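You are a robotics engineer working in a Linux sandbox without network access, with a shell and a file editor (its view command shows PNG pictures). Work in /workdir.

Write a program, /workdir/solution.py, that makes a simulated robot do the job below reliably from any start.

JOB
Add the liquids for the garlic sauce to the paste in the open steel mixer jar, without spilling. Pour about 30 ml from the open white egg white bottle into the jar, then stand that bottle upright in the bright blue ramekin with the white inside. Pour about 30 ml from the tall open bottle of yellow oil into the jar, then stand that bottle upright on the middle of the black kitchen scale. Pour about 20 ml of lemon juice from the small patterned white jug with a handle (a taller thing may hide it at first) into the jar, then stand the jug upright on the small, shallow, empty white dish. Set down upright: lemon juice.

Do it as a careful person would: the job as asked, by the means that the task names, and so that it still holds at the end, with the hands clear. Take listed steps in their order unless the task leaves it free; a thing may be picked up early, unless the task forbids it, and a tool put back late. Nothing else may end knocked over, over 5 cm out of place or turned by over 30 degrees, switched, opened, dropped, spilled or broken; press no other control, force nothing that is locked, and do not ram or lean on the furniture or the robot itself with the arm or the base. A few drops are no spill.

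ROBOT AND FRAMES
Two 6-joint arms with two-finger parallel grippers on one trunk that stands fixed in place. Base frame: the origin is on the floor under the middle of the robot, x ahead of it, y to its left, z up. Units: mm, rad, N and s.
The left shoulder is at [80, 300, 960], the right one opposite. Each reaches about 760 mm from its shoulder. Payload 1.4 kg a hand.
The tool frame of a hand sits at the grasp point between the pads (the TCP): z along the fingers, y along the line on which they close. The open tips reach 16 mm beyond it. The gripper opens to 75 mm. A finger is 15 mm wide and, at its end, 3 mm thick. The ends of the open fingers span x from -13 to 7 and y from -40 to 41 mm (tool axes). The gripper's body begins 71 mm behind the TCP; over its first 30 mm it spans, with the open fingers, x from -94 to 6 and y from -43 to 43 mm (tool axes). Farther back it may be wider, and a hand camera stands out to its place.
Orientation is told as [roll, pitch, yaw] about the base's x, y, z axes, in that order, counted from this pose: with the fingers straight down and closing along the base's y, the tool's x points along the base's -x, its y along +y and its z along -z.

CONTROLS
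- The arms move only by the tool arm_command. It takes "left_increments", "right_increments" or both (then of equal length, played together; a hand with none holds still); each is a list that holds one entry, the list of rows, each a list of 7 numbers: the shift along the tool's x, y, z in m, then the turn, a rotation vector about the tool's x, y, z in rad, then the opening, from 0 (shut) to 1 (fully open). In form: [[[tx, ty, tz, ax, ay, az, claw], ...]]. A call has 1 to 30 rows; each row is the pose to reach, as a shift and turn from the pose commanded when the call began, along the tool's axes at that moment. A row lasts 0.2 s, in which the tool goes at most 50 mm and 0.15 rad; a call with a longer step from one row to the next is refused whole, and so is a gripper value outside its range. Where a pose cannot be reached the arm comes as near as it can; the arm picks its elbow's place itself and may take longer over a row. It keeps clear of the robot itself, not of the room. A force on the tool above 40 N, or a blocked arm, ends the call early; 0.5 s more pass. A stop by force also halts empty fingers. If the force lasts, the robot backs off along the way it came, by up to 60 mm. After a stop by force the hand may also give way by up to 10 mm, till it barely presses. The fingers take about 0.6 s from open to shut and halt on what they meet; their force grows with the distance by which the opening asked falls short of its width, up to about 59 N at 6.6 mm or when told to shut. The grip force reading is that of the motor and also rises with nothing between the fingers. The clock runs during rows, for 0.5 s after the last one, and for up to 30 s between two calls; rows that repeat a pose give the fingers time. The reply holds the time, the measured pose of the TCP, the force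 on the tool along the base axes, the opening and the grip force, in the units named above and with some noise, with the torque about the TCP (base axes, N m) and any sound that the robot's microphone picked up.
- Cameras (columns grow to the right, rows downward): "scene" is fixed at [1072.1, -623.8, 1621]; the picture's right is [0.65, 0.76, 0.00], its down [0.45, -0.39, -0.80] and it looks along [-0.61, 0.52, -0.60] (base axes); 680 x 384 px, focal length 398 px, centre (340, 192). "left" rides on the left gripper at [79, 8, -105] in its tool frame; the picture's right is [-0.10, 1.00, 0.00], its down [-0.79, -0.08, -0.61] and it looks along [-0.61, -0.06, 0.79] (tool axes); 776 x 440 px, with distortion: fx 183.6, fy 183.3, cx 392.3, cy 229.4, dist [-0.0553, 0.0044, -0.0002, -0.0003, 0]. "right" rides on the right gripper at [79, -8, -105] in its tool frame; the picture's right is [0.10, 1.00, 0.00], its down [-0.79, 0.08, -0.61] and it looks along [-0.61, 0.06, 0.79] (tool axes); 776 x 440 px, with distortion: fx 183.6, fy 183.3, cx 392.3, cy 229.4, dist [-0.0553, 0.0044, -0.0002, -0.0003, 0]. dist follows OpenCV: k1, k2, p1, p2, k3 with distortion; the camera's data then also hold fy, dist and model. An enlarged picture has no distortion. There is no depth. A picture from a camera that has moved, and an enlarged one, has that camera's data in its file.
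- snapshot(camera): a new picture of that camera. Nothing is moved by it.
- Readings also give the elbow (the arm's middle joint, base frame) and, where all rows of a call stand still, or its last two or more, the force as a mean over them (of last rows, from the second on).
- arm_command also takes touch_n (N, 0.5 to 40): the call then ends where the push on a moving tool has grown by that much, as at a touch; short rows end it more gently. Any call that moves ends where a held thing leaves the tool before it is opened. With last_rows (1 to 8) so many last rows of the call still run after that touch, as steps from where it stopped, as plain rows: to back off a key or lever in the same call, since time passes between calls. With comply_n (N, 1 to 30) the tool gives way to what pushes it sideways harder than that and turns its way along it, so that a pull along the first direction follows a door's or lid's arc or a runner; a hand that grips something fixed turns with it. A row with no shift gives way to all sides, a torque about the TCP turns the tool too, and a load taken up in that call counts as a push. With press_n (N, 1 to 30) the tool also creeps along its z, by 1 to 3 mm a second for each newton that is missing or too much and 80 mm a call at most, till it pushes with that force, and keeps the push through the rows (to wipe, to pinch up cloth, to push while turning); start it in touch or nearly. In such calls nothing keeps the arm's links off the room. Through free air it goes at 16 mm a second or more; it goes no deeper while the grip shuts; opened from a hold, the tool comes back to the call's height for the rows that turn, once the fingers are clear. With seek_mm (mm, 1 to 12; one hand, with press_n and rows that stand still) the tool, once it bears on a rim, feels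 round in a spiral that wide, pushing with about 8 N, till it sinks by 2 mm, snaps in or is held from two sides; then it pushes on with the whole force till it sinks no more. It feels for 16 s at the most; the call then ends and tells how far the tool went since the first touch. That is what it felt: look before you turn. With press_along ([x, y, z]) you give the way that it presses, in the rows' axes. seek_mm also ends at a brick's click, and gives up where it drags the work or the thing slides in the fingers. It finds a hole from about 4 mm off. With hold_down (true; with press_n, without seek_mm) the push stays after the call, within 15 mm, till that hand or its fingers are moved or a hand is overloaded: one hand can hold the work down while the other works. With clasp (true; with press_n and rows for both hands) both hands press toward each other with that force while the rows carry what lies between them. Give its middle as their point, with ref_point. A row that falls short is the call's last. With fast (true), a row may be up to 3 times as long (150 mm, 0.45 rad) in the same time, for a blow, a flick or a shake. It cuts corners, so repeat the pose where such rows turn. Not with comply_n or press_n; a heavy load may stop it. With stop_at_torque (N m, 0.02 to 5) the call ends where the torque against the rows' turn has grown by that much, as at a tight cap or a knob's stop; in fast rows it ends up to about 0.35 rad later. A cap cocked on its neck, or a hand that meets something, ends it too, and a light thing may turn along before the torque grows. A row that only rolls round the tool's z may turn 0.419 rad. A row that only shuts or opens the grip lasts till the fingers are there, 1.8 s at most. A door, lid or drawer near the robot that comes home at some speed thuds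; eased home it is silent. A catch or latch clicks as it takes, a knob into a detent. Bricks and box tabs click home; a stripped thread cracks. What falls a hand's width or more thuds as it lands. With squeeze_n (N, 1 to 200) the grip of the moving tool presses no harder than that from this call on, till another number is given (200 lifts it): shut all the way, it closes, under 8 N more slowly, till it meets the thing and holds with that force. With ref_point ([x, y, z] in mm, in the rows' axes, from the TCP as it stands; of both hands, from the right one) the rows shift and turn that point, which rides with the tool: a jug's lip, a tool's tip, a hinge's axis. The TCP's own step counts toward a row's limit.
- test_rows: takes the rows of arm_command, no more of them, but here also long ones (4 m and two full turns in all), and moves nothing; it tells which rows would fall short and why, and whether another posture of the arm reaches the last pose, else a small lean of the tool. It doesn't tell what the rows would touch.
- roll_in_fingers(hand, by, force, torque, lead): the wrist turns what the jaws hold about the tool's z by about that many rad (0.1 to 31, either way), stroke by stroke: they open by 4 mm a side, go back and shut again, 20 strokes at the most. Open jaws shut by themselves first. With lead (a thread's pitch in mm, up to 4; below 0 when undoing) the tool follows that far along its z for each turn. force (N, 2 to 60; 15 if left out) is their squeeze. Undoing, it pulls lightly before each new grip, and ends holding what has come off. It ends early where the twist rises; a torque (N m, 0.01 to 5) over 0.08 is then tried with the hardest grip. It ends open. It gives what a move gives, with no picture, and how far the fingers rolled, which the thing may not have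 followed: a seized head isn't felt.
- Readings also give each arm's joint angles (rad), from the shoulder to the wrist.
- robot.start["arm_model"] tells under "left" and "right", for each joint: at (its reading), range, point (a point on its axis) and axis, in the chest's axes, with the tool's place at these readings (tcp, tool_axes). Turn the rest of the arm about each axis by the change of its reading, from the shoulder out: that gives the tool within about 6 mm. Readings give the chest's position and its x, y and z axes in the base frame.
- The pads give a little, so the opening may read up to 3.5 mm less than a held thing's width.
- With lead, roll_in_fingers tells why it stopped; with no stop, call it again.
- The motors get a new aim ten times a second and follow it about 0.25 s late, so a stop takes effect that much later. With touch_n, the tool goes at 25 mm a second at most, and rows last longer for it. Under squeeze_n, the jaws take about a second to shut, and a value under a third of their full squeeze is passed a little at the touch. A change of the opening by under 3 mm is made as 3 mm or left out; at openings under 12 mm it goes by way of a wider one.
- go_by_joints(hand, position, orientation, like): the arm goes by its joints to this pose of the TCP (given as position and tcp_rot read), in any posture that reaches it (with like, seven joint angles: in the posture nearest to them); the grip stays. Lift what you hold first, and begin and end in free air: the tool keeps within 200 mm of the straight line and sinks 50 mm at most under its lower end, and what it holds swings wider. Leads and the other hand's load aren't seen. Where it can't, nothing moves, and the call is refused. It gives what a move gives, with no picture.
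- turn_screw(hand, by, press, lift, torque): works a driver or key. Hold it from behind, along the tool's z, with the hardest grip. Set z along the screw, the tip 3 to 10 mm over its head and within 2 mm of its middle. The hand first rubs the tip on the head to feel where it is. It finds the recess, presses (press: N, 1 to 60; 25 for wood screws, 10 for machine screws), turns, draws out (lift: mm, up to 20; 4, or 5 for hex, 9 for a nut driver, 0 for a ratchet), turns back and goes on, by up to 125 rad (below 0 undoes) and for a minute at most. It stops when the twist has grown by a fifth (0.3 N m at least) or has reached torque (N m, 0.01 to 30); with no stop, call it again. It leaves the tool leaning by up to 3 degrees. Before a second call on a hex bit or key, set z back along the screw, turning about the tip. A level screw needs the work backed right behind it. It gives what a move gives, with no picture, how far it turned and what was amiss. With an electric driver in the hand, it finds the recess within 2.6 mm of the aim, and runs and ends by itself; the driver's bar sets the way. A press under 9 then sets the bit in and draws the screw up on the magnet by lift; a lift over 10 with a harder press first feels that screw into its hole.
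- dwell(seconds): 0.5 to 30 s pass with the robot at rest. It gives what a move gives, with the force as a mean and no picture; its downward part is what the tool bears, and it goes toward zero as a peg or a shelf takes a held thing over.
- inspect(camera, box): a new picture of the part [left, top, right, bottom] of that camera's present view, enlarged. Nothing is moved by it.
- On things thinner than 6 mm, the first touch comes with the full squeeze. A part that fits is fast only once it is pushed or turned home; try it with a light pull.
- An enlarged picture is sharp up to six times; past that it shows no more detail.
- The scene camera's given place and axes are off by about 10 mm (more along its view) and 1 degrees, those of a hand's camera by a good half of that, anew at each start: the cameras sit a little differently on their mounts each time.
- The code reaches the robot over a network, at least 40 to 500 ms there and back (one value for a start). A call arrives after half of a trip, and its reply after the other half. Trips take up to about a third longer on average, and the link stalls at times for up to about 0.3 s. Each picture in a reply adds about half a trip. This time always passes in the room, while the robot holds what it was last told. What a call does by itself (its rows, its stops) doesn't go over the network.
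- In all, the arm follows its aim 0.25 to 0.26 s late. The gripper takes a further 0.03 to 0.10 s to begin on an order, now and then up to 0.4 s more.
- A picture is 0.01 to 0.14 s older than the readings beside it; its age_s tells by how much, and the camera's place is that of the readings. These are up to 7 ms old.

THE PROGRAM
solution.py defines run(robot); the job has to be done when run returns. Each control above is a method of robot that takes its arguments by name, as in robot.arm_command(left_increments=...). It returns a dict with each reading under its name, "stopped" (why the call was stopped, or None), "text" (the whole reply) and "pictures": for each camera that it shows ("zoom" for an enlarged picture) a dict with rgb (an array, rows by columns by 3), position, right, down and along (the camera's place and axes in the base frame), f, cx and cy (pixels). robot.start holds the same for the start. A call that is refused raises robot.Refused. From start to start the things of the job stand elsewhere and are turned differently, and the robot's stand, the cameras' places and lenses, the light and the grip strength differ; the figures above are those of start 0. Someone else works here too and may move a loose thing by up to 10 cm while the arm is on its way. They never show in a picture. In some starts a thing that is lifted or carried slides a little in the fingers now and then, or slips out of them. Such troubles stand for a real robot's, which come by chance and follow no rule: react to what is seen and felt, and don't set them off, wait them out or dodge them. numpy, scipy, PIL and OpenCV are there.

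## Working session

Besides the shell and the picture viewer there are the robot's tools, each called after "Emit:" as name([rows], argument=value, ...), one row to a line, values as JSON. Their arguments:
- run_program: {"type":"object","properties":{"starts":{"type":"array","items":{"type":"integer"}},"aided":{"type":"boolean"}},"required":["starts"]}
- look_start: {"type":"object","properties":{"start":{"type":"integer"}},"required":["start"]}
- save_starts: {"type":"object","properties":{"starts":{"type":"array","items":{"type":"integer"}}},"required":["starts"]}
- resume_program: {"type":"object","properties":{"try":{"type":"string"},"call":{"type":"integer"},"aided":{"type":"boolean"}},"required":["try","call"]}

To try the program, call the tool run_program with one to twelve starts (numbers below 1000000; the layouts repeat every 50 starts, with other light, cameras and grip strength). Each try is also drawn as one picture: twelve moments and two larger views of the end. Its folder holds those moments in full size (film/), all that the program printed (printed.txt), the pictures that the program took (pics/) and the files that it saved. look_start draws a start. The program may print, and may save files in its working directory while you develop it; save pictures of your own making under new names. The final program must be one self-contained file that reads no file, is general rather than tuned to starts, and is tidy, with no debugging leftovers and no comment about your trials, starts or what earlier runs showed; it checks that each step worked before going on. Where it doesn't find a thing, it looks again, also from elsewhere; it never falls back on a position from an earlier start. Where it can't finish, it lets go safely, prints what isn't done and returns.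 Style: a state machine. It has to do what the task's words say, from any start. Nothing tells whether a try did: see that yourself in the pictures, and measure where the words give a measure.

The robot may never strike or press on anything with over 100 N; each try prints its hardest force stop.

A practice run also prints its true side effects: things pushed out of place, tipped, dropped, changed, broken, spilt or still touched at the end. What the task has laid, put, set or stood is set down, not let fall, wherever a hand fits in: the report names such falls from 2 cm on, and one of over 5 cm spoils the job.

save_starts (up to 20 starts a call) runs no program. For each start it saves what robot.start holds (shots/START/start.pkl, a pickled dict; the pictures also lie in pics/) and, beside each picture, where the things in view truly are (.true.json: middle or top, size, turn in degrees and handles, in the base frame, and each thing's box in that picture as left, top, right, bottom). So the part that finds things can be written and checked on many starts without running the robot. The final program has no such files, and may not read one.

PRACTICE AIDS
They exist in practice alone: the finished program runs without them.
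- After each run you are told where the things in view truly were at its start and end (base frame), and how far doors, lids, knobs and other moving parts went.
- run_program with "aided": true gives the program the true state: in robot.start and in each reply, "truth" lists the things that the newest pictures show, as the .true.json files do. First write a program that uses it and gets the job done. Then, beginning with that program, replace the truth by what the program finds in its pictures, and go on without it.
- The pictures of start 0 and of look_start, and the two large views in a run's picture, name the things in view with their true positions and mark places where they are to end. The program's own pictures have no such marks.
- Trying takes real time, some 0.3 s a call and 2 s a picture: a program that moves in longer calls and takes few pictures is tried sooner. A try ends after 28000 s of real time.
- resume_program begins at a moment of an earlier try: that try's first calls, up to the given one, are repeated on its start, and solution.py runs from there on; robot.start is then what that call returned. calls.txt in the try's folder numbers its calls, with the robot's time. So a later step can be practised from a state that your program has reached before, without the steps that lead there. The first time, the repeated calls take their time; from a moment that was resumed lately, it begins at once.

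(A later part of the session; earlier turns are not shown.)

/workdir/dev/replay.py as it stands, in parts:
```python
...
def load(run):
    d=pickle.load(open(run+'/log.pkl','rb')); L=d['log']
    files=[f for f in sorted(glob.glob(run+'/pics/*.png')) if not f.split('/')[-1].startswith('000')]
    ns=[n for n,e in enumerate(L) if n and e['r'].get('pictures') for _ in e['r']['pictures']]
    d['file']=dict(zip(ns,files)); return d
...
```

```bash
cd /workdir && cat src/80_job.py dev/expt.py dev/harness.py dev/replay.py dev/t_gauge.py dev/build.py dev/mont.py
```

```text
# ---------------------------------------------------------------- the job

# The postures from which either hand looks over the counter.
RISEN = (-0.04, -0.14, 1.51, 1.39, 1.56, -0.04)
LOOKOUTS = [(-0.28, -0.04, 1.12, 1.43, 1.28, -0.40), (0.28, -0.59, 2.05, 0.37, 1.59, -1.48), (0.61, 0.33, 0.58, 1.45, 2.13, 0.49)]
SEARCH_ORDER = ('jar', 'oil', 'egg', 'ramekin', 'scale', 'dish', 'jug')


class Failed(Exception):
    """The job can't go on."""


def surroundings(middle, radius, height):
    return middle + np.vstack([circle(radius, z, radius) for z in (0, height)])


class Job:
    """A state machine: each state is a method that returns the next one."""

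    def __init__(self, robot):
        self.rig = Rig(robot)
        self.world, self.things = self.rig.world, self.rig.world.things
        self.to_pour, self.to_place = list(VESSELS), list(VESSELS)
        self.arm = self.thing = self.vessel = None
        self.first_view = self.rig.view(robot.start['pictures']['scene'], 'scene')
        self.note = self.world.note

    def run(self):
        state = self.survey
        while state:
            if state != self.pour:
                self.note('STATE', state.__name__, self.rig.time)
            state = state()

    # ------------------------------------------------------------ looking

    def hand_views(self, arm):
        wide = self.rig.picture(arm.hand)
        self.world.calibration.take_bearings(wide)
        worktop = WORKTOP[12:-12:6, ::6].reshape(-1, 3)
        ahead = worktop[np.abs(worktop[:, 1] - 130 * SIDE[arm.hand]) < 190]
        middle = np.median(wide.pixels(ahead[wide.shows(ahead)]), 0)
        middle = np.clip(middle, [190, 108], wide.size - [191, 109])
        return [wide, self.rig.enlarged(wide, middle + [[-190, -108], [190, 108]])]

    def scene_view(self, middle, radius):
        self.first_view.pose = self.world.calibration.camera(self.first_view)
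        return self.rig.enlarged(self.first_view, self.first_view.pixels(surroundings(middle, radius, 150)))

    def survey(self):
        arms, calibration = self.rig.arms.values(), self.world.calibration
        self.rig.move_all({arm: [raised(arm.tool, max(0, 990 - arm.tool[2, 3])), forward(arm.hand, RISEN)] for arm in arms})
        calibration.take_bearings(self.first_view)
        views = [self.first_view]
        for k, place in enumerate(LOOKOUTS):
            self.rig.move_all({arm: arm.swing_to(place) for arm in arms})
            views += [view for arm in arms for view in self.hand_views(arm)]
            if k == 0:
                views += [self.scene_view(np.array([560, y, COUNTER]), 170) for y in (230, 0, -230)]
        self.rig.move_all({arm: arm.swing_to(LOOKOUTS[0]) for arm in arms})
        calibration.adjust(views, [])
        for name in SEARCH_ORDER:
            if self.world.find(self.things[name], views, blur=2 if len(self.world.others()) < 3 else 1):
                calibration.adjust(views, self.world.others())
        for thing in self.world.others():
            self.world.refine(thing, views)
        calibration.adjust(views, self.world.others())
        self.first_view.kept.clear()
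        return self.choose

    def sight(self, thing, view=None):
        """Take a standing thing's place from the working hand's camera; False if it is not there."""
        match = self.world.spot(thing, view or self.rig.picture(self.arm.hand))
        self.note('sight', thing.name, match.score, match.seen, difference(match.pose, thing.pose) / [1, 1, 1, DEG, DEG, DEG])
        if match.score < 0.4:
            return False
        thing.pose = pose(rot(Z, azimuth(match.pose[:3, 0])), match.pose[:3, 3])
        return True

    def sight_held(self, view):
        """Take the held vessel's pose in the fingers from that hand's camera."""
        match = self.world.spot(self.thing, view, IN_FINGERS, 14)
        self.note('held', match.score, match.seen, difference(match.pose, self.thing.pose) / [1, 1, 1, DEG, DEG, DEG], self.arm.weight, self.arm.width)
        if match.score < 0.4:
            return False
        self.thing.pose, self.arm.in_hand = match.pose, inv(self.arm.tool) @ match.pose
        return True

    # ------------------------------------------------------------ moving

    def space(self, *but):
        arm = self.arm
        return Space(self.rig, arm, but, arm.held, arm.in_hand, arm.width)

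    def travel(self, arm, goal, space=None):
        route = (space or Space(self.rig, arm, (), arm.held, arm.in_hand, arm.width)).route(arm.tool, goal)
        if route is None:
            raise Failed('no free way for the %s hand' % arm.hand)
        self.rig.move(arm, route, STEADY if arm.held else BRISK)

    # ------------------------------------------------------------ states

    def choose(self):
        if not self.to_place:
            return self.withdraw
        self.thing, self.vessel = self.things[self.to_place[0]], VESSELS[self.to_place[0]]
        middle = self.thing.pose[:3, 3] + self.things[self.vessel.goal].pose[:3, 3]
        self.arm = self.rig.arms['left' if middle[1] > 0 else 'right']
        return self.approach

    def approach(self):
        merit, *self.grip = grasps(self.rig, self.arm, self.thing)
        self.note('grip', merit, self.grip[0] / DEG, *self.grip[1:])
        self.travel(self.arm, drawn_back(grip_pose(self.thing, *self.grip), 85))
        if not self.sight(self.thing):
            raise Failed('not there')
        return self.reach_in

    def reach_in(self):
        rig, arm, thing = self.rig, self.arm, self.thing
        T = grip_pose(thing, *self.grip)
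        rig.settle(arm, drawn_back(T, 60), 3)
        turned, cost = pushed_handle(thing, self.grip[0])
        rig.move(arm, [T, shift(polar(OVERSHOOT, self.grip[0])) @ T, T] if cost else [T], SLOW)
        thing.pose = turned
        self.sight(thing)
        rig.settle(arm, grip_pose(thing, *self.grip))
        return self.close

    def close(self):
        rig, arm, thing = self.rig, self.arm, self.thing
        rig.grip(arm, 0)
        arm.held, arm.in_hand = thing, inv(arm.tool) @ thing.pose
        arm.in_hand[1, 3] = 0
        rig.move(arm, lift_off(arm, arm.tool), SLOW, self.vessel.weight)
        self.sight_held(rig.picture(arm.hand))
        return self.carry_to_jar if thing.name in self.to_pour else self.carry_to_goal

    def carry_to_jar(self):
        rig, arm, watcher = self.rig, self.arm, self.rig.other(self.arm)
        merit, self.way = best_pour(self.space(), self.things['jar'])
        self.note('pour', merit, self.way.bearing / DEG, self.way.nearer, self.way.gap, 'aside', wrap(self.way.spin - azimuth(inv(arm.in_hand)[:3, 2])) / DEG)
        self.travel(watcher, watching_pose(rig, watcher, self.way))
        self.travel(arm, self.way.tool(0))
        view = rig.picture(arm.hand)
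        self.sight_held(view)
        self.sight(self.things['jar'], view)
        return self.tip_over

    def tip(self, tilt, pace=STEADY):
        count = 2 + int(abs(tilt - self.tilt) / 12)
        self.rig.move(self.arm, self.way.tools(np.linspace(self.tilt, tilt, count)[1:]), pace)
        self.tilt = tilt

    def tip_over(self):
        rig, arm, way, vessel, jar = self.rig, self.arm, self.way, self.vessel, self.things['jar']
        self.tilt, way.space = 0, self.space()
        self.tip(vessel.dry_tilt)
        self.sight_held(rig.picture(arm.hand))
        way.space = self.space()
        self.tip(vessel.dry_tilt + 5)
        self.wide = rig.picture(rig.other(arm).hand)
        match = self.world.spot(jar, self.wide)
        self.note('watch', match.score, match.seen, difference(match.pose, jar.pose) / [1, 1, 1, DEG, DEG, DEG])
        self.offset = match.pose[:3, 3] - jar.pose[:3, 3]
        lip = way.lip_at(way.tool(vessel.steepest - 14)) + self.offset
        self.box = self.wide.pixels(np.r_[lip[:2], match.pose[2, 3] + jar.shape.height]) + [[-64, -36], [64, 36]]
        self.gauge = Gauge(rig.enlarged(self.wide, self.box), match.pose, lip, vessel.liquid)
        self.dose = Dose(self.thing.shape, vessel, rig.time, lean(self.thing.pose) / DEG)
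        return self.pour

    def pour(self):
        rig, arm, dose, liquid = self.rig, self.arm, self.dose, self.vessel.liquid
        missing, before = liquid.dose - dose.mean(dose.poured), dose.history[-1][1]
        step = dose.tilt_for(min(liquid.pouring_head, missing + 0.8 * liquid.head)) - before
        self.tip(self.tilt + np.clip(step, 0, 3))
        dose.history += [(rig.began + 0.25, before), (rig.time - 0.2, lean(self.thing.pose) / DEG)]
        view = rig.enlarged(self.wide, self.box)
        parts = [part + self.offset for part in arm.parts()[:5] + self.thing.parts()]
        flow = self.gauge.flow(view, self.way.lip_at(arm.tool) + self.offset, parts)
        if flow is None:
            raise Failed('stream not in sight')
        trip = min(0.4 * rig.pause, 0.6)
        dose.run_until(rig.time + trip - view.age)
        dose.see(flow)
        if flow < 0.1 and dose.mean(dose.poured) < 1:
            self.gauge.take_as_dry()
        self.record(view, flow, parts)
        coming = dose.mean(dose.flow) * (1.5 * trip + 0.5 + liquid.delay + 0.5 * (rig.pause + 0.7))
        if dose.mean(dose.poured) + coming > liquid.dose or self.tilt > self.vessel.steepest:
            return self.tip_back
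        return self.pour

    def record(self, *what):
        pass

    def tip_back(self):
        self.tip(self.tilt - 10, BRISK)
        self.rig.grip(self.arm, 0)
        self.tip(0)
        self.to_pour.remove(self.thing.name)
        return self.carry_to_goal

    def carry_to_goal(self):
        rig, arm, thing, goal = self.rig, self.arm, self.thing, self.things[self.vessel.goal]
        merit, stand = best_placing(rig, arm, thing, arm.in_hand, goal)
        self.travel(arm, raised(stand, goal.shape.height + 14) @ inv(arm.in_hand))
        view = rig.picture(arm.hand)
        self.sight_held(view)
        if not self.sight(goal, view):
            raise Failed('goal not there')
        self.stand = pose(stand[:3, :3], seat_of(goal))
        return self.set_down

    def set_down(self):
        rig, arm, goal = self.rig, self.arm, self.things[self.vessel.goal]
        T = self.stand @ inv(arm.in_hand)
        rig.settle(arm, raised(T, goal.shape.height + 4))
        rig.move(arm, [raised(T, 6)], SLOW)
        rig.settle(arm, raised(T, 6))
        self.note('over', difference(arm.tool, T) / [1, 1, 1, DEG, DEG, DEG])
        rig.move(arm, [T], SLOW)
        self.note('at', difference(arm.tool, T) / [1, 1, 1, DEG, DEG, DEG])
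        arm.bias *= 0
        rig.move(arm, [raised(T, -3)], SLOW, 0.0)
        self.note('down', difference(arm.tool, T) / [1, 1, 1, DEG, DEG, DEG], arm.bias / DEG)
        return self.release

    def release(self):
        rig, arm = self.rig, self.arm
        arm.held, arm.bias = None, np.zeros(6)
        rig.grip(arm, FULL_OPENING)
        self.thing.pose = self.stand
        rig.move(arm, [drawn_back(arm.tool, 70)], STEADY)
        self.sight(self.thing)
        self.to_place.remove(self.thing.name)
        return self.choose

    def withdraw(self):
        for arm in self.rig.arms.values():
            self.travel(arm, self.world.calibration.tool(arm.hand, LOOKOUTS[0]))


def run(robot):
    Job(robot).run()
"""Pour experiments with weighing (development only)."""
from harness import *
import os
START=int(os.getcwd().split('start')[-1]) if 'start' in os.getcwd() else 0
class Expt(Job):
    which='egg'; cycles=1
    def survey(self):
        n=super().survey(); compare(self,self.L); self.extra=[]; self.weighings=0
        VESSELS['egg'].goal=VESSELS['jug'].goal='scale'
        self.to_place=[self.which]; self.to_pour=[]
        if self.which=='jug': VESSELS['oil'].goal='dish'; self.to_place=['oil','jug']
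        return n
    def choose(self):
        n=super().choose(); self.arm=self.rig.arms['right']; return n
    def release(self):
        rig,arm=self.rig,self.arm
        super().release()
        if self.thing.name!=self.which: return self.choose
        sc=self.things['scale']; d=apply(sc.pose,[-85,0,18]); self.travel(arm,looking_from(arm,d+[-175,0,130],d+[0,0,45]))
        wide=rig.picture(arm.hand); sc=self.things['scale']
        pts=apply(sc.pose,block((-102,-68),(-36,36),(18,18.1)))
        v=rig.enlarged(wide,wide.pixels(pts))
        g=np.stack(np.meshgrid(np.arange(-66,-106,-.5),np.arange(38,-38,-.5),[18],indexing='ij'),-1)[:,:,0]
        im=remap(v.rgb,v.pixels(apply(sc.pose,g)))
        cv2.imwrite(f'w{self.weighings}.png',im[...,::-1]); self.weighings+=1
        if self.weighings>self.cycles: return None
        self.to_place=[self.which]; self.to_pour=[self.which]
        self.things['scale'].pose=raised(sc.pose,-30); 
        merit,*self.grip=grasps(rig,arm,self.thing); self.travel(arm,drawn_back(grip_pose(self.thing,*self.grip),85)); self.sight(self.thing)
        sc.pose=raised(sc.pose,30)
        return self.reach_in
    def tip_over(self):
        n=super().tip_over(); v=self.gauge.view
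        self.extra.append(dict(kind='gauge',name=self.thing.name,n=self.L.n,cycle=self.weighings,pose=v.pose,focal=v.focal,centre=v.centre,lip=self.gauge.lip,jar=shift(self.offset)@self.things['jar'].pose,t=self.rig.time,tilt=lean(self.thing.pose)/DEG))
        return n
    def record(self,v,flow,parts):
        d=self.dose; rig=self.rig
        self.extra.append(dict(kind='shot',n=self.L.n,cycle=self.weighings,tilt=lean(self.thing.pose)/DEG,t=rig.time,began=rig.began,pause=rig.pause,age=v.age,vessel=self.thing.pose.copy(),lip=self.way.lip_at(self.arm.tool)+self.offset,pose=v.pose,focal=v.focal,centre=v.centre,weight=self.arm.weight,q=self.arm.q,parts=[p.astype(np.float32) for p in parts],flow=flow))
        self.note('   t',rig.time,'cmd',self.tilt,'tilt',lean(self.thing.pose)/DEG,'flow',flow,'model',d.mean(d.flow),'poured',d.mean(d.poured),'fill',d.mean(d.filling),'rows',self.gauge.rows.sum())
    def tip_back(self):
        rig=self.rig; self.tip(self.tilt-10,BRISK)
        self.extra.append(dict(kind='back',cycle=self.weighings,t=rig.time,began=rig.began,tilt=lean(self.thing.pose)/DEG))
        rig.enlarged(self.wide,self.box); rig.picture(self.wide.camera)
        self.tip(0); self.to_pour.remove(self.thing.name)
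        return self.carry_to_goal
"""Development wrapper: logs every call, prints notes, compares with the truth."""
import sys, time, pickle, traceback
import sol
from sol import *
from util import true_pose, NAMES
np.set_printoptions(precision=1, suppress=True, linewidth=200)
def fmt(w):
    if isinstance(w,(float,np.floating)): return f'{w:.2f}'
    if isinstance(w,list): return '['+' '.join(map(fmt,w))+']'
    return str(w)
class Logged:
    def __init__(s,robot):
        s.robot=robot; s.start=robot.start; s.log=[]; s.truth={}; s.Refused=robot.Refused; s.n=0; s.keep('start',{},robot.start)
    def keep(s,name,kw,r):
        for t in r.get('truth') or []: s.truth[t['name']]=t
        s.log.append(dict(name=name,kw=kw,r={k:(v if k!='pictures' else {c:{a:b for a,b in p.items() if a!='rgb'} for c,p in v.items()}) for k,v in r.items() if k!='text'}))
    def __getattr__(s,name):
        def call(**kw):
            r=getattr(s.robot,name)(**kw); s.n+=1; s.keep(name,kw,r)
            if r.get('stopped'): print(s.n,'   STOPPED',r['stopped'])
            for k in r:
                if 'out of reach' in k or 'short' in k: print(s.n,'   ',k,r[k])
            return r
        return call
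def note_to(L):
    def note(*w): print(f'{L.n:3d}',' '.join(map(fmt,w)),flush=True)
    return note
def compare(job,L):
    known=[t for t in job.world.others() if NAMES.get(t.name) in L.truth]
    if not known: return
    E=np.array([difference(t.pose,true_pose(L.truth,t.name)) for t in known]); m=np.median(E[:,:2],0)
    print('   vs truth: shift',m,' '.join(f'{t.name}{e[:2]-m}'+(f'{e[5]/DEG:.0f}d' if t.shape.turnable else '') for t,e in zip(known,E)),'missing',[t.name for t in job.things.values() if t.pose is None])
def main(robot,cls):
    out=sys.stdout; sys.stdout=open('notes.txt','w',1); L=Logged(robot); t0=time.time(); World.note=staticmethod(note_to(L))
    job=cls(L); job.L=L
    try: job.run()
    except Exception as e: traceback.print_exc(file=sys.stdout); print('ERROR',repr(e)[:200],file=out)
    pickle.dump(dict(log=L.log,errors=job.world.calibration.errors,extra=getattr(job,'extra',None)),open('log.pkl','wb'))
    import resource; print('sim',job.rig.time,'real',round(time.time()-t0),'MB',resource.getrusage(0).ru_maxrss//1024,file=out); sys.stdout=out
"""Rebuild views of a logged run."""
from util import *
def load(run):
    d=pickle.load(open(run+'/log.pkl','rb')); L=d['log']
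    files=[f for f in sorted(glob.glob(run+'/pics/*.png')) if not f.split('/')[-1].startswith('000')]
    ns=[n for n,e in enumerate(L) if n and e['r'].get('pictures') for _ in e['r']['pictures']]
    d['file']=dict(zip(ns,files)); return d
def world_of(d,n):
    L=d['log']; s=dict(L[0]['r']); s['pictures']={c:dict(p,rgb=np.zeros((8,8,3),np.uint8)) for c,p in s['pictures'].items()}
    w=World(s); w.calibration.errors=d['errors']; tr={}
    for e in L[:n+1]:
        for t in e['r'].get('truth') or []: tr[t['name']]=t
    for k,t in w.things.items():
        if NAMES[k] in tr: t.pose=true_pose(tr,k)
    return w
def view_at(d,w,n):
    L=d['log']; r=[e['r'] for e in L[:n] if 'left_joint angles' in e['r']][-1]
    p=dict(next(iter(L[n]['r']['pictures'].values())),rgb=cv2.imread(d['file'][n])[...,::-1].copy())
    v=View(p,L[n]['kw']['camera'],{h:(joint_angles(r,h),r[h+'_gripper_width']) for h in SIDE}); v.pose=w.calibration.camera(v); return v
from replay import *
import sys
def pours(run):
    d=load(run); out=[]
    for e in d['extra'] or []:
        if e['kind']=='gauge': out.append(dict(g=e,shots=[],back=None,run=run,d=d,name=e['name']))
        elif e['kind']=='shot': out[-1]['shots'].append(e)
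        else: out[-1]['back']=e
    return out
def view_of(d,e):
    P=e['pose']
    return View(dict(rgb=cv2.imread(d['file'][e['n']])[...,::-1].copy(),f=e['focal'][0],cx=e['centre'][0],cy=e['centre'][1],right=P[:3,0],down=P[:3,1],along=P[:3,2],position=P[:3,3]),'left',{})
def regauge(p,ims=None):
    g=Gauge(view_of(p['d'],p['g']),p['g']['jar'],p['g']['lip'],VESSELS[p['name']].liquid); out=[]; total=0
    for e in p['shots']:
        v=view_of(p['d'],e); f=g.flow(v,e['lip'],e['parts']); out.append(f); total+=f or 0
        if ims is not None:
            raw=remap(v.rgb,g.pixels)[...,::-1]; im=np.clip(g.size*800,0,255).astype(np.uint8)
            im=np.dstack([im//2+60*(g.free&g.mouth)+40*g.rows[:,None],im//2+100*g.wet,im//2]).astype(np.uint8)
            im=np.vstack([raw,im])[:,40:200].copy(); cv2.putText(im,f"{e['tilt']:.1f} {f if f is None else round(f,2)}",(2,16),0,0.6,(0,255,255),2); ims.append(im)
        if f is not None and f<0.1 and total<1.5: g.take_as_dry()
    return out
if __name__=='__main__':
    ims=[]
    for a in sys.argv[1:]:
        r,k,sl=a.split(','); p=pours('../runs/'+r)[int(k)]; i=[]; regauge(p,i); ims+=eval('i[%s]'%sl)
    mont(ims,16,out='../pics/a.png',scale=0.72)
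import glob,sys
src=''.join(open(f).read() for f in sorted(glob.glob('/workdir/src/*.py'))).rstrip()+'\n'
open('/workdir/dev/sol.py','w').write(src)
if len(sys.argv)>1: open('/workdir/solution.py','w').write(src)
import sys, glob, numpy as np, cv2
def mont(files, cols=2, out='pics/a.png', scale=1.0, crop=None, label=True):
    ims=[cv2.imread(f) if isinstance(f,str) else f for f in files]
    if crop: ims=[i[crop[1]:crop[3],crop[0]:crop[2]] for i in ims]
    if scale!=1: ims=[cv2.resize(i,None,fx=scale,fy=scale,interpolation=cv2.INTER_AREA if scale<1 else cv2.INTER_CUBIC) for i in ims]
    H=max(i.shape[0] for i in ims); W=max(i.shape[1] for i in ims)
    rows=(len(ims)+cols-1)//cols
    M=np.zeros((rows*H,cols*W,3),np.uint8)
    for k,i in enumerate(ims):
        y,x=k//cols*H,k%cols*W
        M[y:y+i.shape[0],x:x+i.shape[1]]=i
        if label and isinstance(files[k],str): cv2.putText(M,files[k].split('/')[-1][:-4][:9],(x+2,y+12),0,0.4,(0,255,255),1)
    cv2.imwrite(out,M)
if __name__=='__main__':
    run=sorted(glob.glob(f'runs/{sys.argv[1]}*'))[-1]
    ids=[]
    for a in sys.argv[2].split(','):
        if '-' in a:
            p=a.split('-'); ids+=range(int(p[0]),int(p[1])+1,int(p[2]) if len(p)>2 else 1)
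        else: ids.append(int(a))
    files=[f for i in ids for f in sorted(glob.glob(f'{run}/pics/{i:03d}_*.png'))]
    mont(files,int(sys.argv[3]) if len(sys.argv)>3 else 2,scale=float(sys.argv[4]) if len(sys.argv)>4 else 1,crop=eval(sys.argv[5]) if len(sys.argv)>5 else None)
```

```bash
cd /workdir && cat dev/util.py && ls runs | tr '\n' ' ' && cd dev && cat > t_moved.py <<'E'
import pickle,glob,sys,numpy as np
for f in sorted(glob.glob('../runs/'+sys.argv[1]+'/log.pkl')):
    try: d=pickle.load(open(f,'rb'))
    except Exception as e: print(f,'x'); continue
    L=d['log'] if isinstance(d,dict) else d
    last={}; out=[]
    for n,e in enumerate(L):
        r=e.get('r',e)
        for t in r.get('truth') or []:
            p=np.array(t.get('middle') or t.get('top'))
            if t['name'] in last and np.linalg.norm(p-last[t['name']])>6 and not any(k in t['name'] for k in sys.argv[2:]): out.append((n,t['name'][:14],(p-last[t['name']]).round()))
            last[t['name']]=p
    seen=set(); print(f[8:-8],[o for o in out if not (o[1] in seen or seen.add(o[1]))])
E
python3 t_moved.py '01[4-9]*' ; python3 t_moved.py '02*'
```

```text
from sol import *
from data import *
from mont import mont
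import time
np.set_printoptions(precision=2, suppress=True, linewidth=170)
NAMES={'egg':'egg white bottle','oil':'oil bottle','jug':'lemon juice jug','jar':'steel mixer jar','ramekin':'ramekin','dish':'dip dish','scale':'kitchen scale'}
def true_pose(truth,k):
    t=truth[NAMES[k]]; c=np.array(t['centre'],float); yaw=math.radians(t['yaw']); c[2]=t['foot_top_z'][0]
    if k=='jar': c-=polar(16.,yaw)
    if k=='jug': c-=polar(15.,yaw); yaw+=math.pi
    if k=='scale': yaw+=math.pi/2
    return pose(rot(Z,yaw),c)
def draw(view,items,scale=1,crop=None,step=2.5):
    im=view.rgb[...,::-1].copy()
    if crop is not None: x0,y0,x1,y1=crop; im=im[y0:y1,x0:x1]
    else: x0=y0=0
    im=cv2.resize(im,None,fx=scale,fy=scale,interpolation=cv2.INTER_CUBIC)
    for shape,T,*col in items:
        rows=shape.edges(apply(inv(T),view.eye),step); uv=view.pixels(apply(T,rows[:,:3]))
        for p in (uv-[x0,y0]+0.5)*scale-0.5:
            if np.abs(p).max()<5000: cv2.circle(im,tuple(np.round(p*4).astype(int)),4,col[0] if col else (0,0,255),-1,cv2.LINE_AA,2)
    return im
def closeup(view,shape,T,size=420,step=3,extra=()):
    rows=shape.edges(apply(inv(T),view.eye),3); uv=view.pixels(apply(T,rows[:,:3]))
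    c=(uv.min(0)+uv.max(0))/2; r=(uv.max(0)-uv.min(0)).max()*0.58+3
    x0,y0=np.maximum(c-r,0).astype(int); x1,y1=np.minimum(c+r,view.size).astype(int)
    if x1<=x0+2 or y1<=y0+2: return np.zeros((size,size,3),np.uint8)
    im=draw(view,[(shape,T),*extra],size/(2*r+1),(x0,y0,x1,y1),step)
    return im if view.camera=='scene' else im[::-1,::-1].copy()
003_start0 004_start0 005_start0 006_start0 007_start0 008_start0 009_start0 010_start0 011_start0 012_start0 013_start0 014_start0 014_start13 014_start19 014_start22 014_start6 014_start9 015_start0 016_start0 016_start13 016_start22 016_start9 017_start0 017_start13 017_start22 017_start9 018_start0 018_start13 018_start24 018_start9 019_start0 019_start1 019_start7 019_start9 020_start13 020_start3 020_start51 020_start57 Traceback (most recent call last):
  File "/workdir/dev/t_moved.py", line 11, in <module>
    if t['name'] in last and np.linalg.norm(p-last[t['name']])>6 and not any(k in t['name'] for k in sys.argv[2:]): out.append((n,t['name'][:14],(p-last[t['name']]).round()))
                                            ~^~~~~~~~~~~~~~~~
TypeError: unsupported operand type(s) for -: 'NoneType' and 'NoneType'
Traceback (most recent call last):
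  File "/workdir/dev/t_moved.py", line 11, in <module>
    if t['name'] in last and np.linalg.norm(p-last[t['name']])>6 and not any(k in t['name'] for k in sys.argv[2:]): out.append((n,t['name'][:14],(p-last[t['name']]).round()))
                                            ~^~~~~~~~~~~~~~~~
TypeError: unsupported operand type(s) for -: 'NoneType' and 'NoneType'
```

```bash
cd /workdir/dev && sed -i "s/t.get('middle') or t.get('top')/t['centre']/" t_moved.py && python3 t_moved.py '01[4-9]*' ; python3 t_moved.py '02*'; python3 - <<'E'
import pickle
d=pickle.load(open('../runs/020_start13/log.pkl','rb'))
for n,e in enumerate(d['log']):
    r=e['r']
    if r.get('stopped'): print(n,e['name'],r['stopped'],{k:v for k,v in r.items() if k.startswith('right') })
print(d['log'][0]['r']['truth'][0])
E
tail -25 ../runs/020_start13/notes.txt
```

```text
79 arm_command stopped in row 8 (right hand): the held thing left the tool; the commanded pose is now the measured one {'right_position': [588.4, -355.9, 1043.3], 'right_tcp_rot': [0.129, -1.162, -0.326], 'right_ft_force': [-0.3, -0.1, 0.3], 'right_torque': [0.02, -0.01, -0.02], 'right_gripper_width': 0.0, 'right_finger_force': 39.0, 'right_joint angles': [-0.084, 0.225, 0.0, 1.742, 0.01, 1.663, 0.096], 'right_elbow': [138.9, -307.2, 1216.8], "right joints allow a turn about the tool's z of": [1.92, -2.094]}
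{'name': 'egg white bottle', 'centre': [571.0, 164.0, 969.0], 'size': [56.0, 56.0, 138.0], 'yaw': 155.0, 'tilt': 0, 'foot_top_z': [900.0, 1038.0]}
 72 STATE reach_in 120.40
 75 sight jug 0.60 0.74 [-3.4 -3.8  1.3  0.2  0.2  0.6]
 77 STATE close 127.20
79    STOPPED stopped in row 8 (right hand): the held thing left the tool; the commanded pose is now the measured one
Traceback (most recent call last):
  File "/workdir/dev/harness.py", line 36, in main
    try: job.run()
         ~~~~~~~^^
  File "/workdir/dev/sol.py", line 1426, in run
    state = state()
  File "/workdir/dev/sol.py", line 1528, in close
    rig.move(arm, lift_off(arm, arm.tool), SLOW, self.vessel.weight)
    ~~~~~~~~^^^^^^^^^^^^^^^^^^^^^^^^^^^^^^^^^^^^^^^^^^^^^^^^^^^^^^^^
  File "/workdir/dev/sol.py", line 964, in move
    self.move_all({arm: poses}, pace, weight)
    ~~~~~~~~~~~~~^^^^^^^^^^^^^^^^^^^^^^^^^^^^
  File "/workdir/dev/sol.py", line 967, in move_all
    self.play({arm: timed(arm.commands(poses, arm.weight if weight is None else weight), pace) for arm, poses in paths.items()})
    ~~~~~~~~~^^^^^^^^^^^^^^^^^^^^^^^^^^^^^^^^^^^^^^^^^^^^^^^^^^^^^^^^^^^^^^^^^^^^^^^^^^^^^^^^^^^^^^^^^^^^^^^^^^^^^^^^^^^^^^^^^^^
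  File "/workdir/dev/sol.py", line 946, in play
    self.take(self.robot.arm_command(**call), rows)
    ~~~~~~~~~^^^^^^^^^^^^^^^^^^^^^^^^^^^^^^^^^^^^^^
  File "/workdir/dev/sol.py", line 961, in take
    raise Stopped(reply['stopped'])
sol.Stopped: stopped in row 8 (right hand): the held thing left the tool; the commanded pose is now the measured oneTraceback (most recent call last):
  File "/workdir/dev/t_moved.py", line 10, in <module>
    p=np.array(t['centre'])
               ~^^^^^^^^^^
KeyError: 'centre'
Traceback (most recent call last):
  File "/workdir/dev/t_moved.py", line 10, in <module>
    p=np.array(t['centre'])
               ~^^^^^^^^^^
KeyError: 'centre'
```

```bash
cd /workdir/dev && sed -i "s/p=np.array(t\['centre'\])/if 'centre' not in t: continue\n            p=np.array(t['centre'])/" t_moved.py && python3 t_moved.py '01[4-9]*' ; python3 t_moved.py '02*'; python3 - <<'E'
import pickle
d=pickle.load(open('../runs/020_start13/log.pkl','rb'))
for n,e in enumerate(d['log']):
    r=e['r']
    if n>74: print(n,e['name'],r.get('t'),r.get('right_position'),r.get('right_gripper_width'),[ (t['centre'],t['tilt']) for t in r.get('truth') or [] if 'jug' in t['name']])
E
```

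```text
014_start0 [(0, 'lid clip', array([126., -57.,   0.]))]
014_start13 [(0, 'lid clip', array([126., -57.,   0.]))]
014_start19 [(0, 'lid clip', array([126., -57.,   0.]))]
014_start22 [(0, 'lid clip', array([126., -57.,   0.]))]
014_start6 [(0, 'lid clip', array([126., -57.,   0.]))]
014_start9 [(0, 'lid clip', array([126., -57.,   0.]))]
015_start0 []
016_start13 [(0, 'lid clip', array([126., -57.,   0.])), (32, 'egg white bott', array([-19.,   6.,  38.])), (45, 'ramekin', array([4., 2., 5.]))]
016_start22 [(0, 'lid clip', array([126., -57.,   0.])), (31, 'egg white bott', array([-22.,   2.,  32.])), (48, 'ramekin', array([28.,  0.,  0.])), (53, 'oil bottle', array([13., 12.,  2.]))]
016_start9 [(0, 'lid clip', array([126., -57.,   0.])), (30, 'egg white bott', array([-27.,   9.,  30.])), (48, 'ramekin', array([15., -1.,  0.])), (53, 'oil bottle', array([2., 8., 1.])), (71, 'floral mug', array([76., 77.,  0.]))]
017_start0 [(0, 'lid clip', array([126., -57.,   0.])), (30, 'egg white bott', array([-12.,   5.,  32.]))]
017_start13 [(0, 'lid clip', array([126., -57.,   0.])), (29, 'egg white bott', array([-12.,   4.,  26.])), (55, 'oil bottle', array([6., 1., 1.])), (62, 'floral mug', array([76., 77.,  0.])), (86, 'lemon juice ju', array([11., -4.,  0.]))]
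017_start22 [(0, 'lid clip', array([126., -57.,   0.])), (32, 'egg white bott', array([-13.,   0.,  26.])), (59, 'oil bottle', array([-9., -6., 30.])), (61, 'floral mug', array([76., 77.,  0.])), (86, 'lemon juice ju', array([-10.,  -4.,  39.]))]
017_start9 [(0, 'lid clip', array([126., -57.,   0.])), (30, 'egg white bott', array([-17.,   4.,  26.]))]
018_start0 [(0, 'lid clip', array([126., -57.,   0.])), (31, 'egg white bott', array([-9., -6., 23.]))]
018_start13 [(0, 'lid clip', array([126., -57.,   0.])), (24, 'oil bottle', array([ 6., -1.,  1.])), (45, 'floral mug', array([76., 77.,  0.])), (48, 'lemon juice ju', array([14., -4.,  0.]))]
018_start24 [(0, 'lid clip', array([126., -57.,   0.])), (32, 'egg white bott', array([-11.,  -7.,  35.]))]
018_start9 [(0, 'lid clip', array([126., -57.,   0.])), (28, 'oil bottle', array([-9., -3., 33.])), (41, 'floral mug', array([76., 77.,  0.]))]
019_start0 [(0, 'lid clip', array([126., -57.,   0.])), (24, 'floral mug', array([76., 77.,  0.])), (30, 'oil bottle', array([-12.,  -4.,  36.])), (45, 'lemon juice ju', array([13., -4.,  0.]))]
019_start1 [(0, 'lid clip', array([-126.,   57.,    0.])), (30, 'egg white bott', array([-8., -8., 25.]))]
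019_start7 [(0, 'lid clip', array([126., -57.,   0.])), (30, 'oil bottle', array([-13.,  -4.,  33.])), (58, 'floral mug', array([76., 77.,  0.]))]
019_start9 [(0, 'lid clip', array([126., -57.,   0.])), (30, 'oil bottle', array([-11.,  -3.,  42.])), (47, 'floral mug', array([76., 77.,  0.])), (49, 'lemon juice ju', array([16., -1.,  0.]))]
020_start13 [(0, 'lid clip', array([126., -57.,   0.])), (24, 'floral mug', array([76., 77.,  0.])), (28, 'oil bottle', array([-11.,  -5.,  28.])), (47, 'lemon juice ju', array([19., -1.,  0.]))]
020_start3 [(0, 'lid clip', array([126., -57.,   0.])), (31, 'oil bottle', array([-12.,  -3.,  34.])), (47, 'floral mug', array([76., 77.,  0.])), (49, 'lemon juice ju', array([18., -2.,  0.]))]
020_start51 [(0, 'lid clip', array([-126.,   57.,    0.])), (28, 'egg white bott', array([-6., -9., 32.]))]
020_start57 [(0, 'lid clip', array([126., -57.,   0.]))]
75 snapshot None None None [([612.0, -365.0, 958.0], 0)]
76 arm_command 126.3 [596.8, -356.6, 987.8] 74.7 [([612.0, -365.0, 958.0], 0)]
77 arm_command 127.2 [596.0, -357.1, 994.3] 74.7 [([612.0, -365.0, 958.0], 0)]
78 arm_command 128.9 [595.9, -357.1, 994.0] 49.3 [([612.0, -365.0, 958.0], 0)]
79 arm_command 131.7 [588.4, -355.9, 1043.3] 0.0 [([602.0, -363.0, 958.0], 0)]
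```

```bash
cd /workdir && grep -h -E "sight|held|over|at |down|watch" runs/017_start13/notes.txt runs/020_start51/notes.txt | cut -c1-150 | head -60; sed -n 1,36p dev/t_plan.py
```

```text
15     left hand out of reach, approached as far as the arm can row 17 (row 17: joint 4 at its end (1 is at the shoulder); short by 3.0 mm and 0.035 r
15     right hand out of reach, approached as far as the arm can row 17 (row 17: joint 4 at its end (1 is at the shoulder); short by 3.0 mm and 0.035 
 22 sight egg 0.58 1.00 [-1.7  0.2  0.2 -0.1 -0.1  0. ]
 25 sight egg 0.52 0.80 [-1.1  1.8 -0.5  0.2  0.2 -0. ]
 30 held 0.64 0.75 [-0.4  0.9  0.8  0.8  0.3  0. ] 1.38 53.90
 33 held 0.58 0.77 [ 0.2 -0.1 -2.1 -0.7 -0.8 -0. ] 0.99 53.60
 33 sight jar 0.67 0.61 [ 2.6 -3.6  0.4 -0.3 -0.8  0. ]
 35 watched 0.43 0.26 [ 1.2 -2.1 -0.2 -0.4  0.5 -0. ]
 38 held 0.58 0.85 [ 2.1  0.  -4.7  0.1 -1.8 -0. ] 1.17 53.60
 38 sight ramekin 0.59 0.64 [-4.3  8.3 -0.8 -0.1 -0.1  0. ]
 38 STATE set_down 77.30
 43 over [ 1.   0.5  4.7 -0.1  0.   0.5]
 44 at [ 2.1  1.9  2.5  0.2 -0.6 -0.1]
 45 down [ 2.9 -0.3  1.4  0.  -1.2  0.2] [-0.1  0.2 -0.2  1.2 -0.2 -0.2]
 48 sight egg 0.45 0.86 [ 6.6  0.1  2.2  0.2  0.1 -0. ]
 51 sight oil 0.59 1.00 [-2.  -3.5  1.2  0.1  0.2 -0. ]
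 56 sight oil 0.47 0.79 [ 1.6  3.6  2.9  0.1  0.4 -0. ]
 61 held 0.60 0.65 [-4.7 -0.1  0.5 -1.7  5.7  0. ] 2.35 61.10
 64 held 0.47 0.67 [ 3.4  2.7  1.2  2.8 -2.8 -0. ] 1.87 59.80
 64 sight jar 0.67 0.38 [-0.8  7.6  3.3  0.7 -0.4 -0.8]
 66 watched 0.24 0.68 [-1.5 -0.  -1.9  1.   0.1  0. ]
 69 held 0.58 0.71 [-11.    0.4  -7.9   0.1   6.   -0. ] 2.00 59.50
 69 sight scale 0.98 0.29 [-1.8 -4.7  2.  -0.4 -0.1 -0.1]
 69 STATE set_down 124.10
 76 over [ 0.6 -2.8  8.8 -0.1 -0.5 -0.7]
 77 at [ 1.2  0.5  2.3  0.  -0.4  0.5]
 78 down [ 0.8 -0.4  1.5 -0.1 -1.2  0.6] [ 0.2  0.5 -0.6  1.3  0.8  0.3]
 81 sight oil 0.60 0.87 [ 5.8  1.8  2.2 -0.6  0.6  0. ]
 84 sight jug 0.46 1.00 [-3.3 -2.9  0.4 -0.8 -0.2  0.9]
 87 sight jug 0.44 0.96 [ 2.6 -9.4  1.5 -0.4  0.1 -3.6]
 93 held 0.61 0.77 [ 0.1 -0.1  1.8  0.3 -3.4  2.9] 0.10 57.00
 96 held 0.61 0.77 [-1.3 -0.8 -0.4 -0.8  1.6 -3. ] 1.70 57.00
 96 sight jar 0.65 0.84 [ 0.2 -0.4 -2.   0.8 -0.5 -0.2]
 98 watched 0.56 0.46 [ 5.2  4.5  0.2 -1.9 -2.  -1.7]
101 held 0.60 0.78 [ 1.2  0.   0.5 -1.1 -1.4 -2.6] 1.91 57.00
101 sight dish 0.63 0.90 [-1.6 -0.7  2.  -0.2  0.1 -0. ]
101 STATE set_down 167.90
104 over [-0.1 -0.8  7.1  0.2 -0.  -0.2]
105 at [ 1.7  1.3  3.4  0.  -1.   0.3]
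106 down [ 1.3 -0.9  3.1  0.4 -1.5  0.2] [ 0.3  0.9 -0.7  1.3  0.4  0.2]
109 sight jug 0.60 0.93 [ 5.4  2.2  3.  -0.3 -0.1 -1. ]
 22 sight egg 0.61 1.00 [ 2.7 -0.1  5.8 -0.1  0.1 -0. ]
 25 sight egg 0.59 0.95 [-0.5 -0.3  0.3 -0.   0.3 -0. ]
 29 held 0.66 0.89 [-0.2 -0.4 -0.2 -0.2  0.2 -0. ] 1.82 53.90
 31 held 0.56 0.87 [ 0.7  0.7  0.1  0.3 -0.4 -0. ] 2.14 53.90
 31 sight scale 0.98 0.37 [ 2.2 -1.1  2.4 -0.4 -0.   0.1]
 31 STATE set_down 65.10
 34 over [-0.3  0.4  4.5  0.1  0.2  0.1]
 35 at [0.5 0.7 1.3 0.1 0.2 0.1]
 36 down [ 0.8 -0.3  0.5 -0.1 -0.3  0.1] [ 0.1  0.2  0.5 -0.4  0.1  0.1]
 39 sight egg 0.57 0.90 [ 1.9 -0.9  0.6 -0.2 -0.1 -0. ]
 44 sight egg 0.57 1.00 [ 1.4  1.8  1.2 -0.1 -0.3  0. ]
 48 sight egg 0.63 0.86 [-1.8 -2.5 -1.5 -0.2  0.3  0. ]
 54 held 0.59 0.92 [-0.5  0.3  0.4 -0.1  0.6  0. ] 1.99 53.90
 57 held 0.64 0.93 [-0.3 -0.9 -0.2 -0.5  0.2 -0. ] 2.18 53.90
 57 sight jar 0.65 0.43 [ 0.   1.5  2.8 -0.3 -0.  -3.9]
 57 STATE tip_over 96.70
 59 held 0.65 0.93 [ 0.3  0.5  0.   0.7 -0.4  0. ] 1.98 53.90
 61 watch 0.61 0.71 [ 2.2 -4.1 -1.4 -0.6 -0.5 -4.3]
110 held 0.55 0.93 [ 4.8 -0.7 -5.2 -1.  -6.1  0. ] 1.96 53.70
from util import *
import sys
class Fake:
    def __init__(s,start): s.start=start
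def rig_of(n):
    s,tr=load_shot(n); g=Rig(Fake(s))
    for k,th in g.world.things.items():
        if NAMES[k] in tr: th.pose=true_pose(tr,k)
    for h,a in g.arms.items(): a.q=np.array(LOOKOUTS[0])
    o=true_pose(tr,'scale')[:3,3]-[480,-350,0]
    cyl=lambda x,y,r0,r1,h: np.vstack([circle(r0+(r1-r0)*z/h,z) for z in np.linspace(0,h,2+h//8)]+[circle(r,h) for r in np.arange(4,r1,8)])+o+[x,y,0]
    g.extra={k:cKDTree(v) for k,v in dict(mixer=cyl(750,150,105,90,196),cap=cyl(450,350,18,18,16),lid=cyl(490,600,85,50,110),salt=cyl(650,-515,30,30,42),rack=block((-134,134),(-144,144),(0,102))@rot(Z,-120*DEG).T+o+[892,-268,0]).items()}
    return g
def near(g,sp,poses,tag):
    P=densely(poses); pts=apply(P,np.vstack([sp.hand,sp.load])).reshape(-1,3)
    return ''.join(f' [{tag} {k} {d:.0f}]' for k,t in g.extra.items() for d in [t.query(pts,distance_upper_bound=40)[0].min()] if d<22)
if __name__=='__main__':
  for n in eval(sys.argv[1]):
    g=rig_of(n); T=g.world.things
    if any(t.pose is None for t in T.values()): print(n,'incomplete',[t.name for t in T.values() if t.pose is None]); continue
    line=[]
    for k,v in VESSELS.items():
        t0=time.time(); a=g.arms['left' if k=='egg' else 'right']; w=g.other(a); th=T[k]
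        m,b,h,d=best_grip(g,a,th,('pour','place')); G=grip_pose(th,b,h,d); gp,cost=pushed_handle(th,b,13); ih=inv(G)@pose(gp[:3,:3],th.pose[:3,3]); op=2*th.shape.radius_at(h)
        way=[drawn_back(G,85),G,shift(polar(7*cost,b))@G,*lift_off(a,G)]; s0=Space(g,a,(th,))
        room=s0.room_along(way); r=[Space(g,a).route(a.tool,way[0])]; txt=near(g,s0,[a.tool,*(r[0] or []),*way],'grasp')
        a.q=a.joints(lift_off(a,G)[1])[0]; out=azimuth(th.pose[:3,3]-arm_base(a.hand)); th.pose=a.tool@ih
        sp=Space(g,a,(),th,ih,op); pm,p=best_pour(sp,T['jar']); lm,st=best_placing(g,a,th,ih,T[v.goal])
        if p is None: line.append(k+' NO POUR'); continue
        W=watching_pose(g,w,p); r.append(Space(g,w).route(w.tool,W)); txt+=near(g,Space(g,w),[w.tool,*(r[1] or [W])],'watch'); w.q=w.joints(W)[0]; sp=Space(g,a,(),th,ih,op)
        P=p.tools(np.linspace(0,v.steepest,9)); r+=[sp.route(a.tool,P[0]),sp.route(P[0],raised(st@inv(ih),70))]
        txt+=near(g,sp,[a.tool,*(r[2] or []),*P],'pour')+near(g,sp,[P[0],*(r[3] or []),st@inv(ih)],'place')
        gap=p.stream_gap(cKDTree(np.vstack(hand_parts(a.hand,op,4))))
        line.append(f"{k} sw{(b-out)/DEG:.0f} d{d} r{room:.0f} a{wrap(p.spin-azimuth(inv(ih)[:3,2]))/DEG:.0f} n{p.nearer} g{p.gap} s{gap:.0f} pm{pm:.0f} lm{lm:.0f}"+''.join(f' NO{i}' for i,x in enumerate(r) if x is None)+txt)
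        th.pose=st; a.q=a.joints(drawn_back(st@inv(ih),70))[0]
    print(n,' | '.join(line),flush=True)
```

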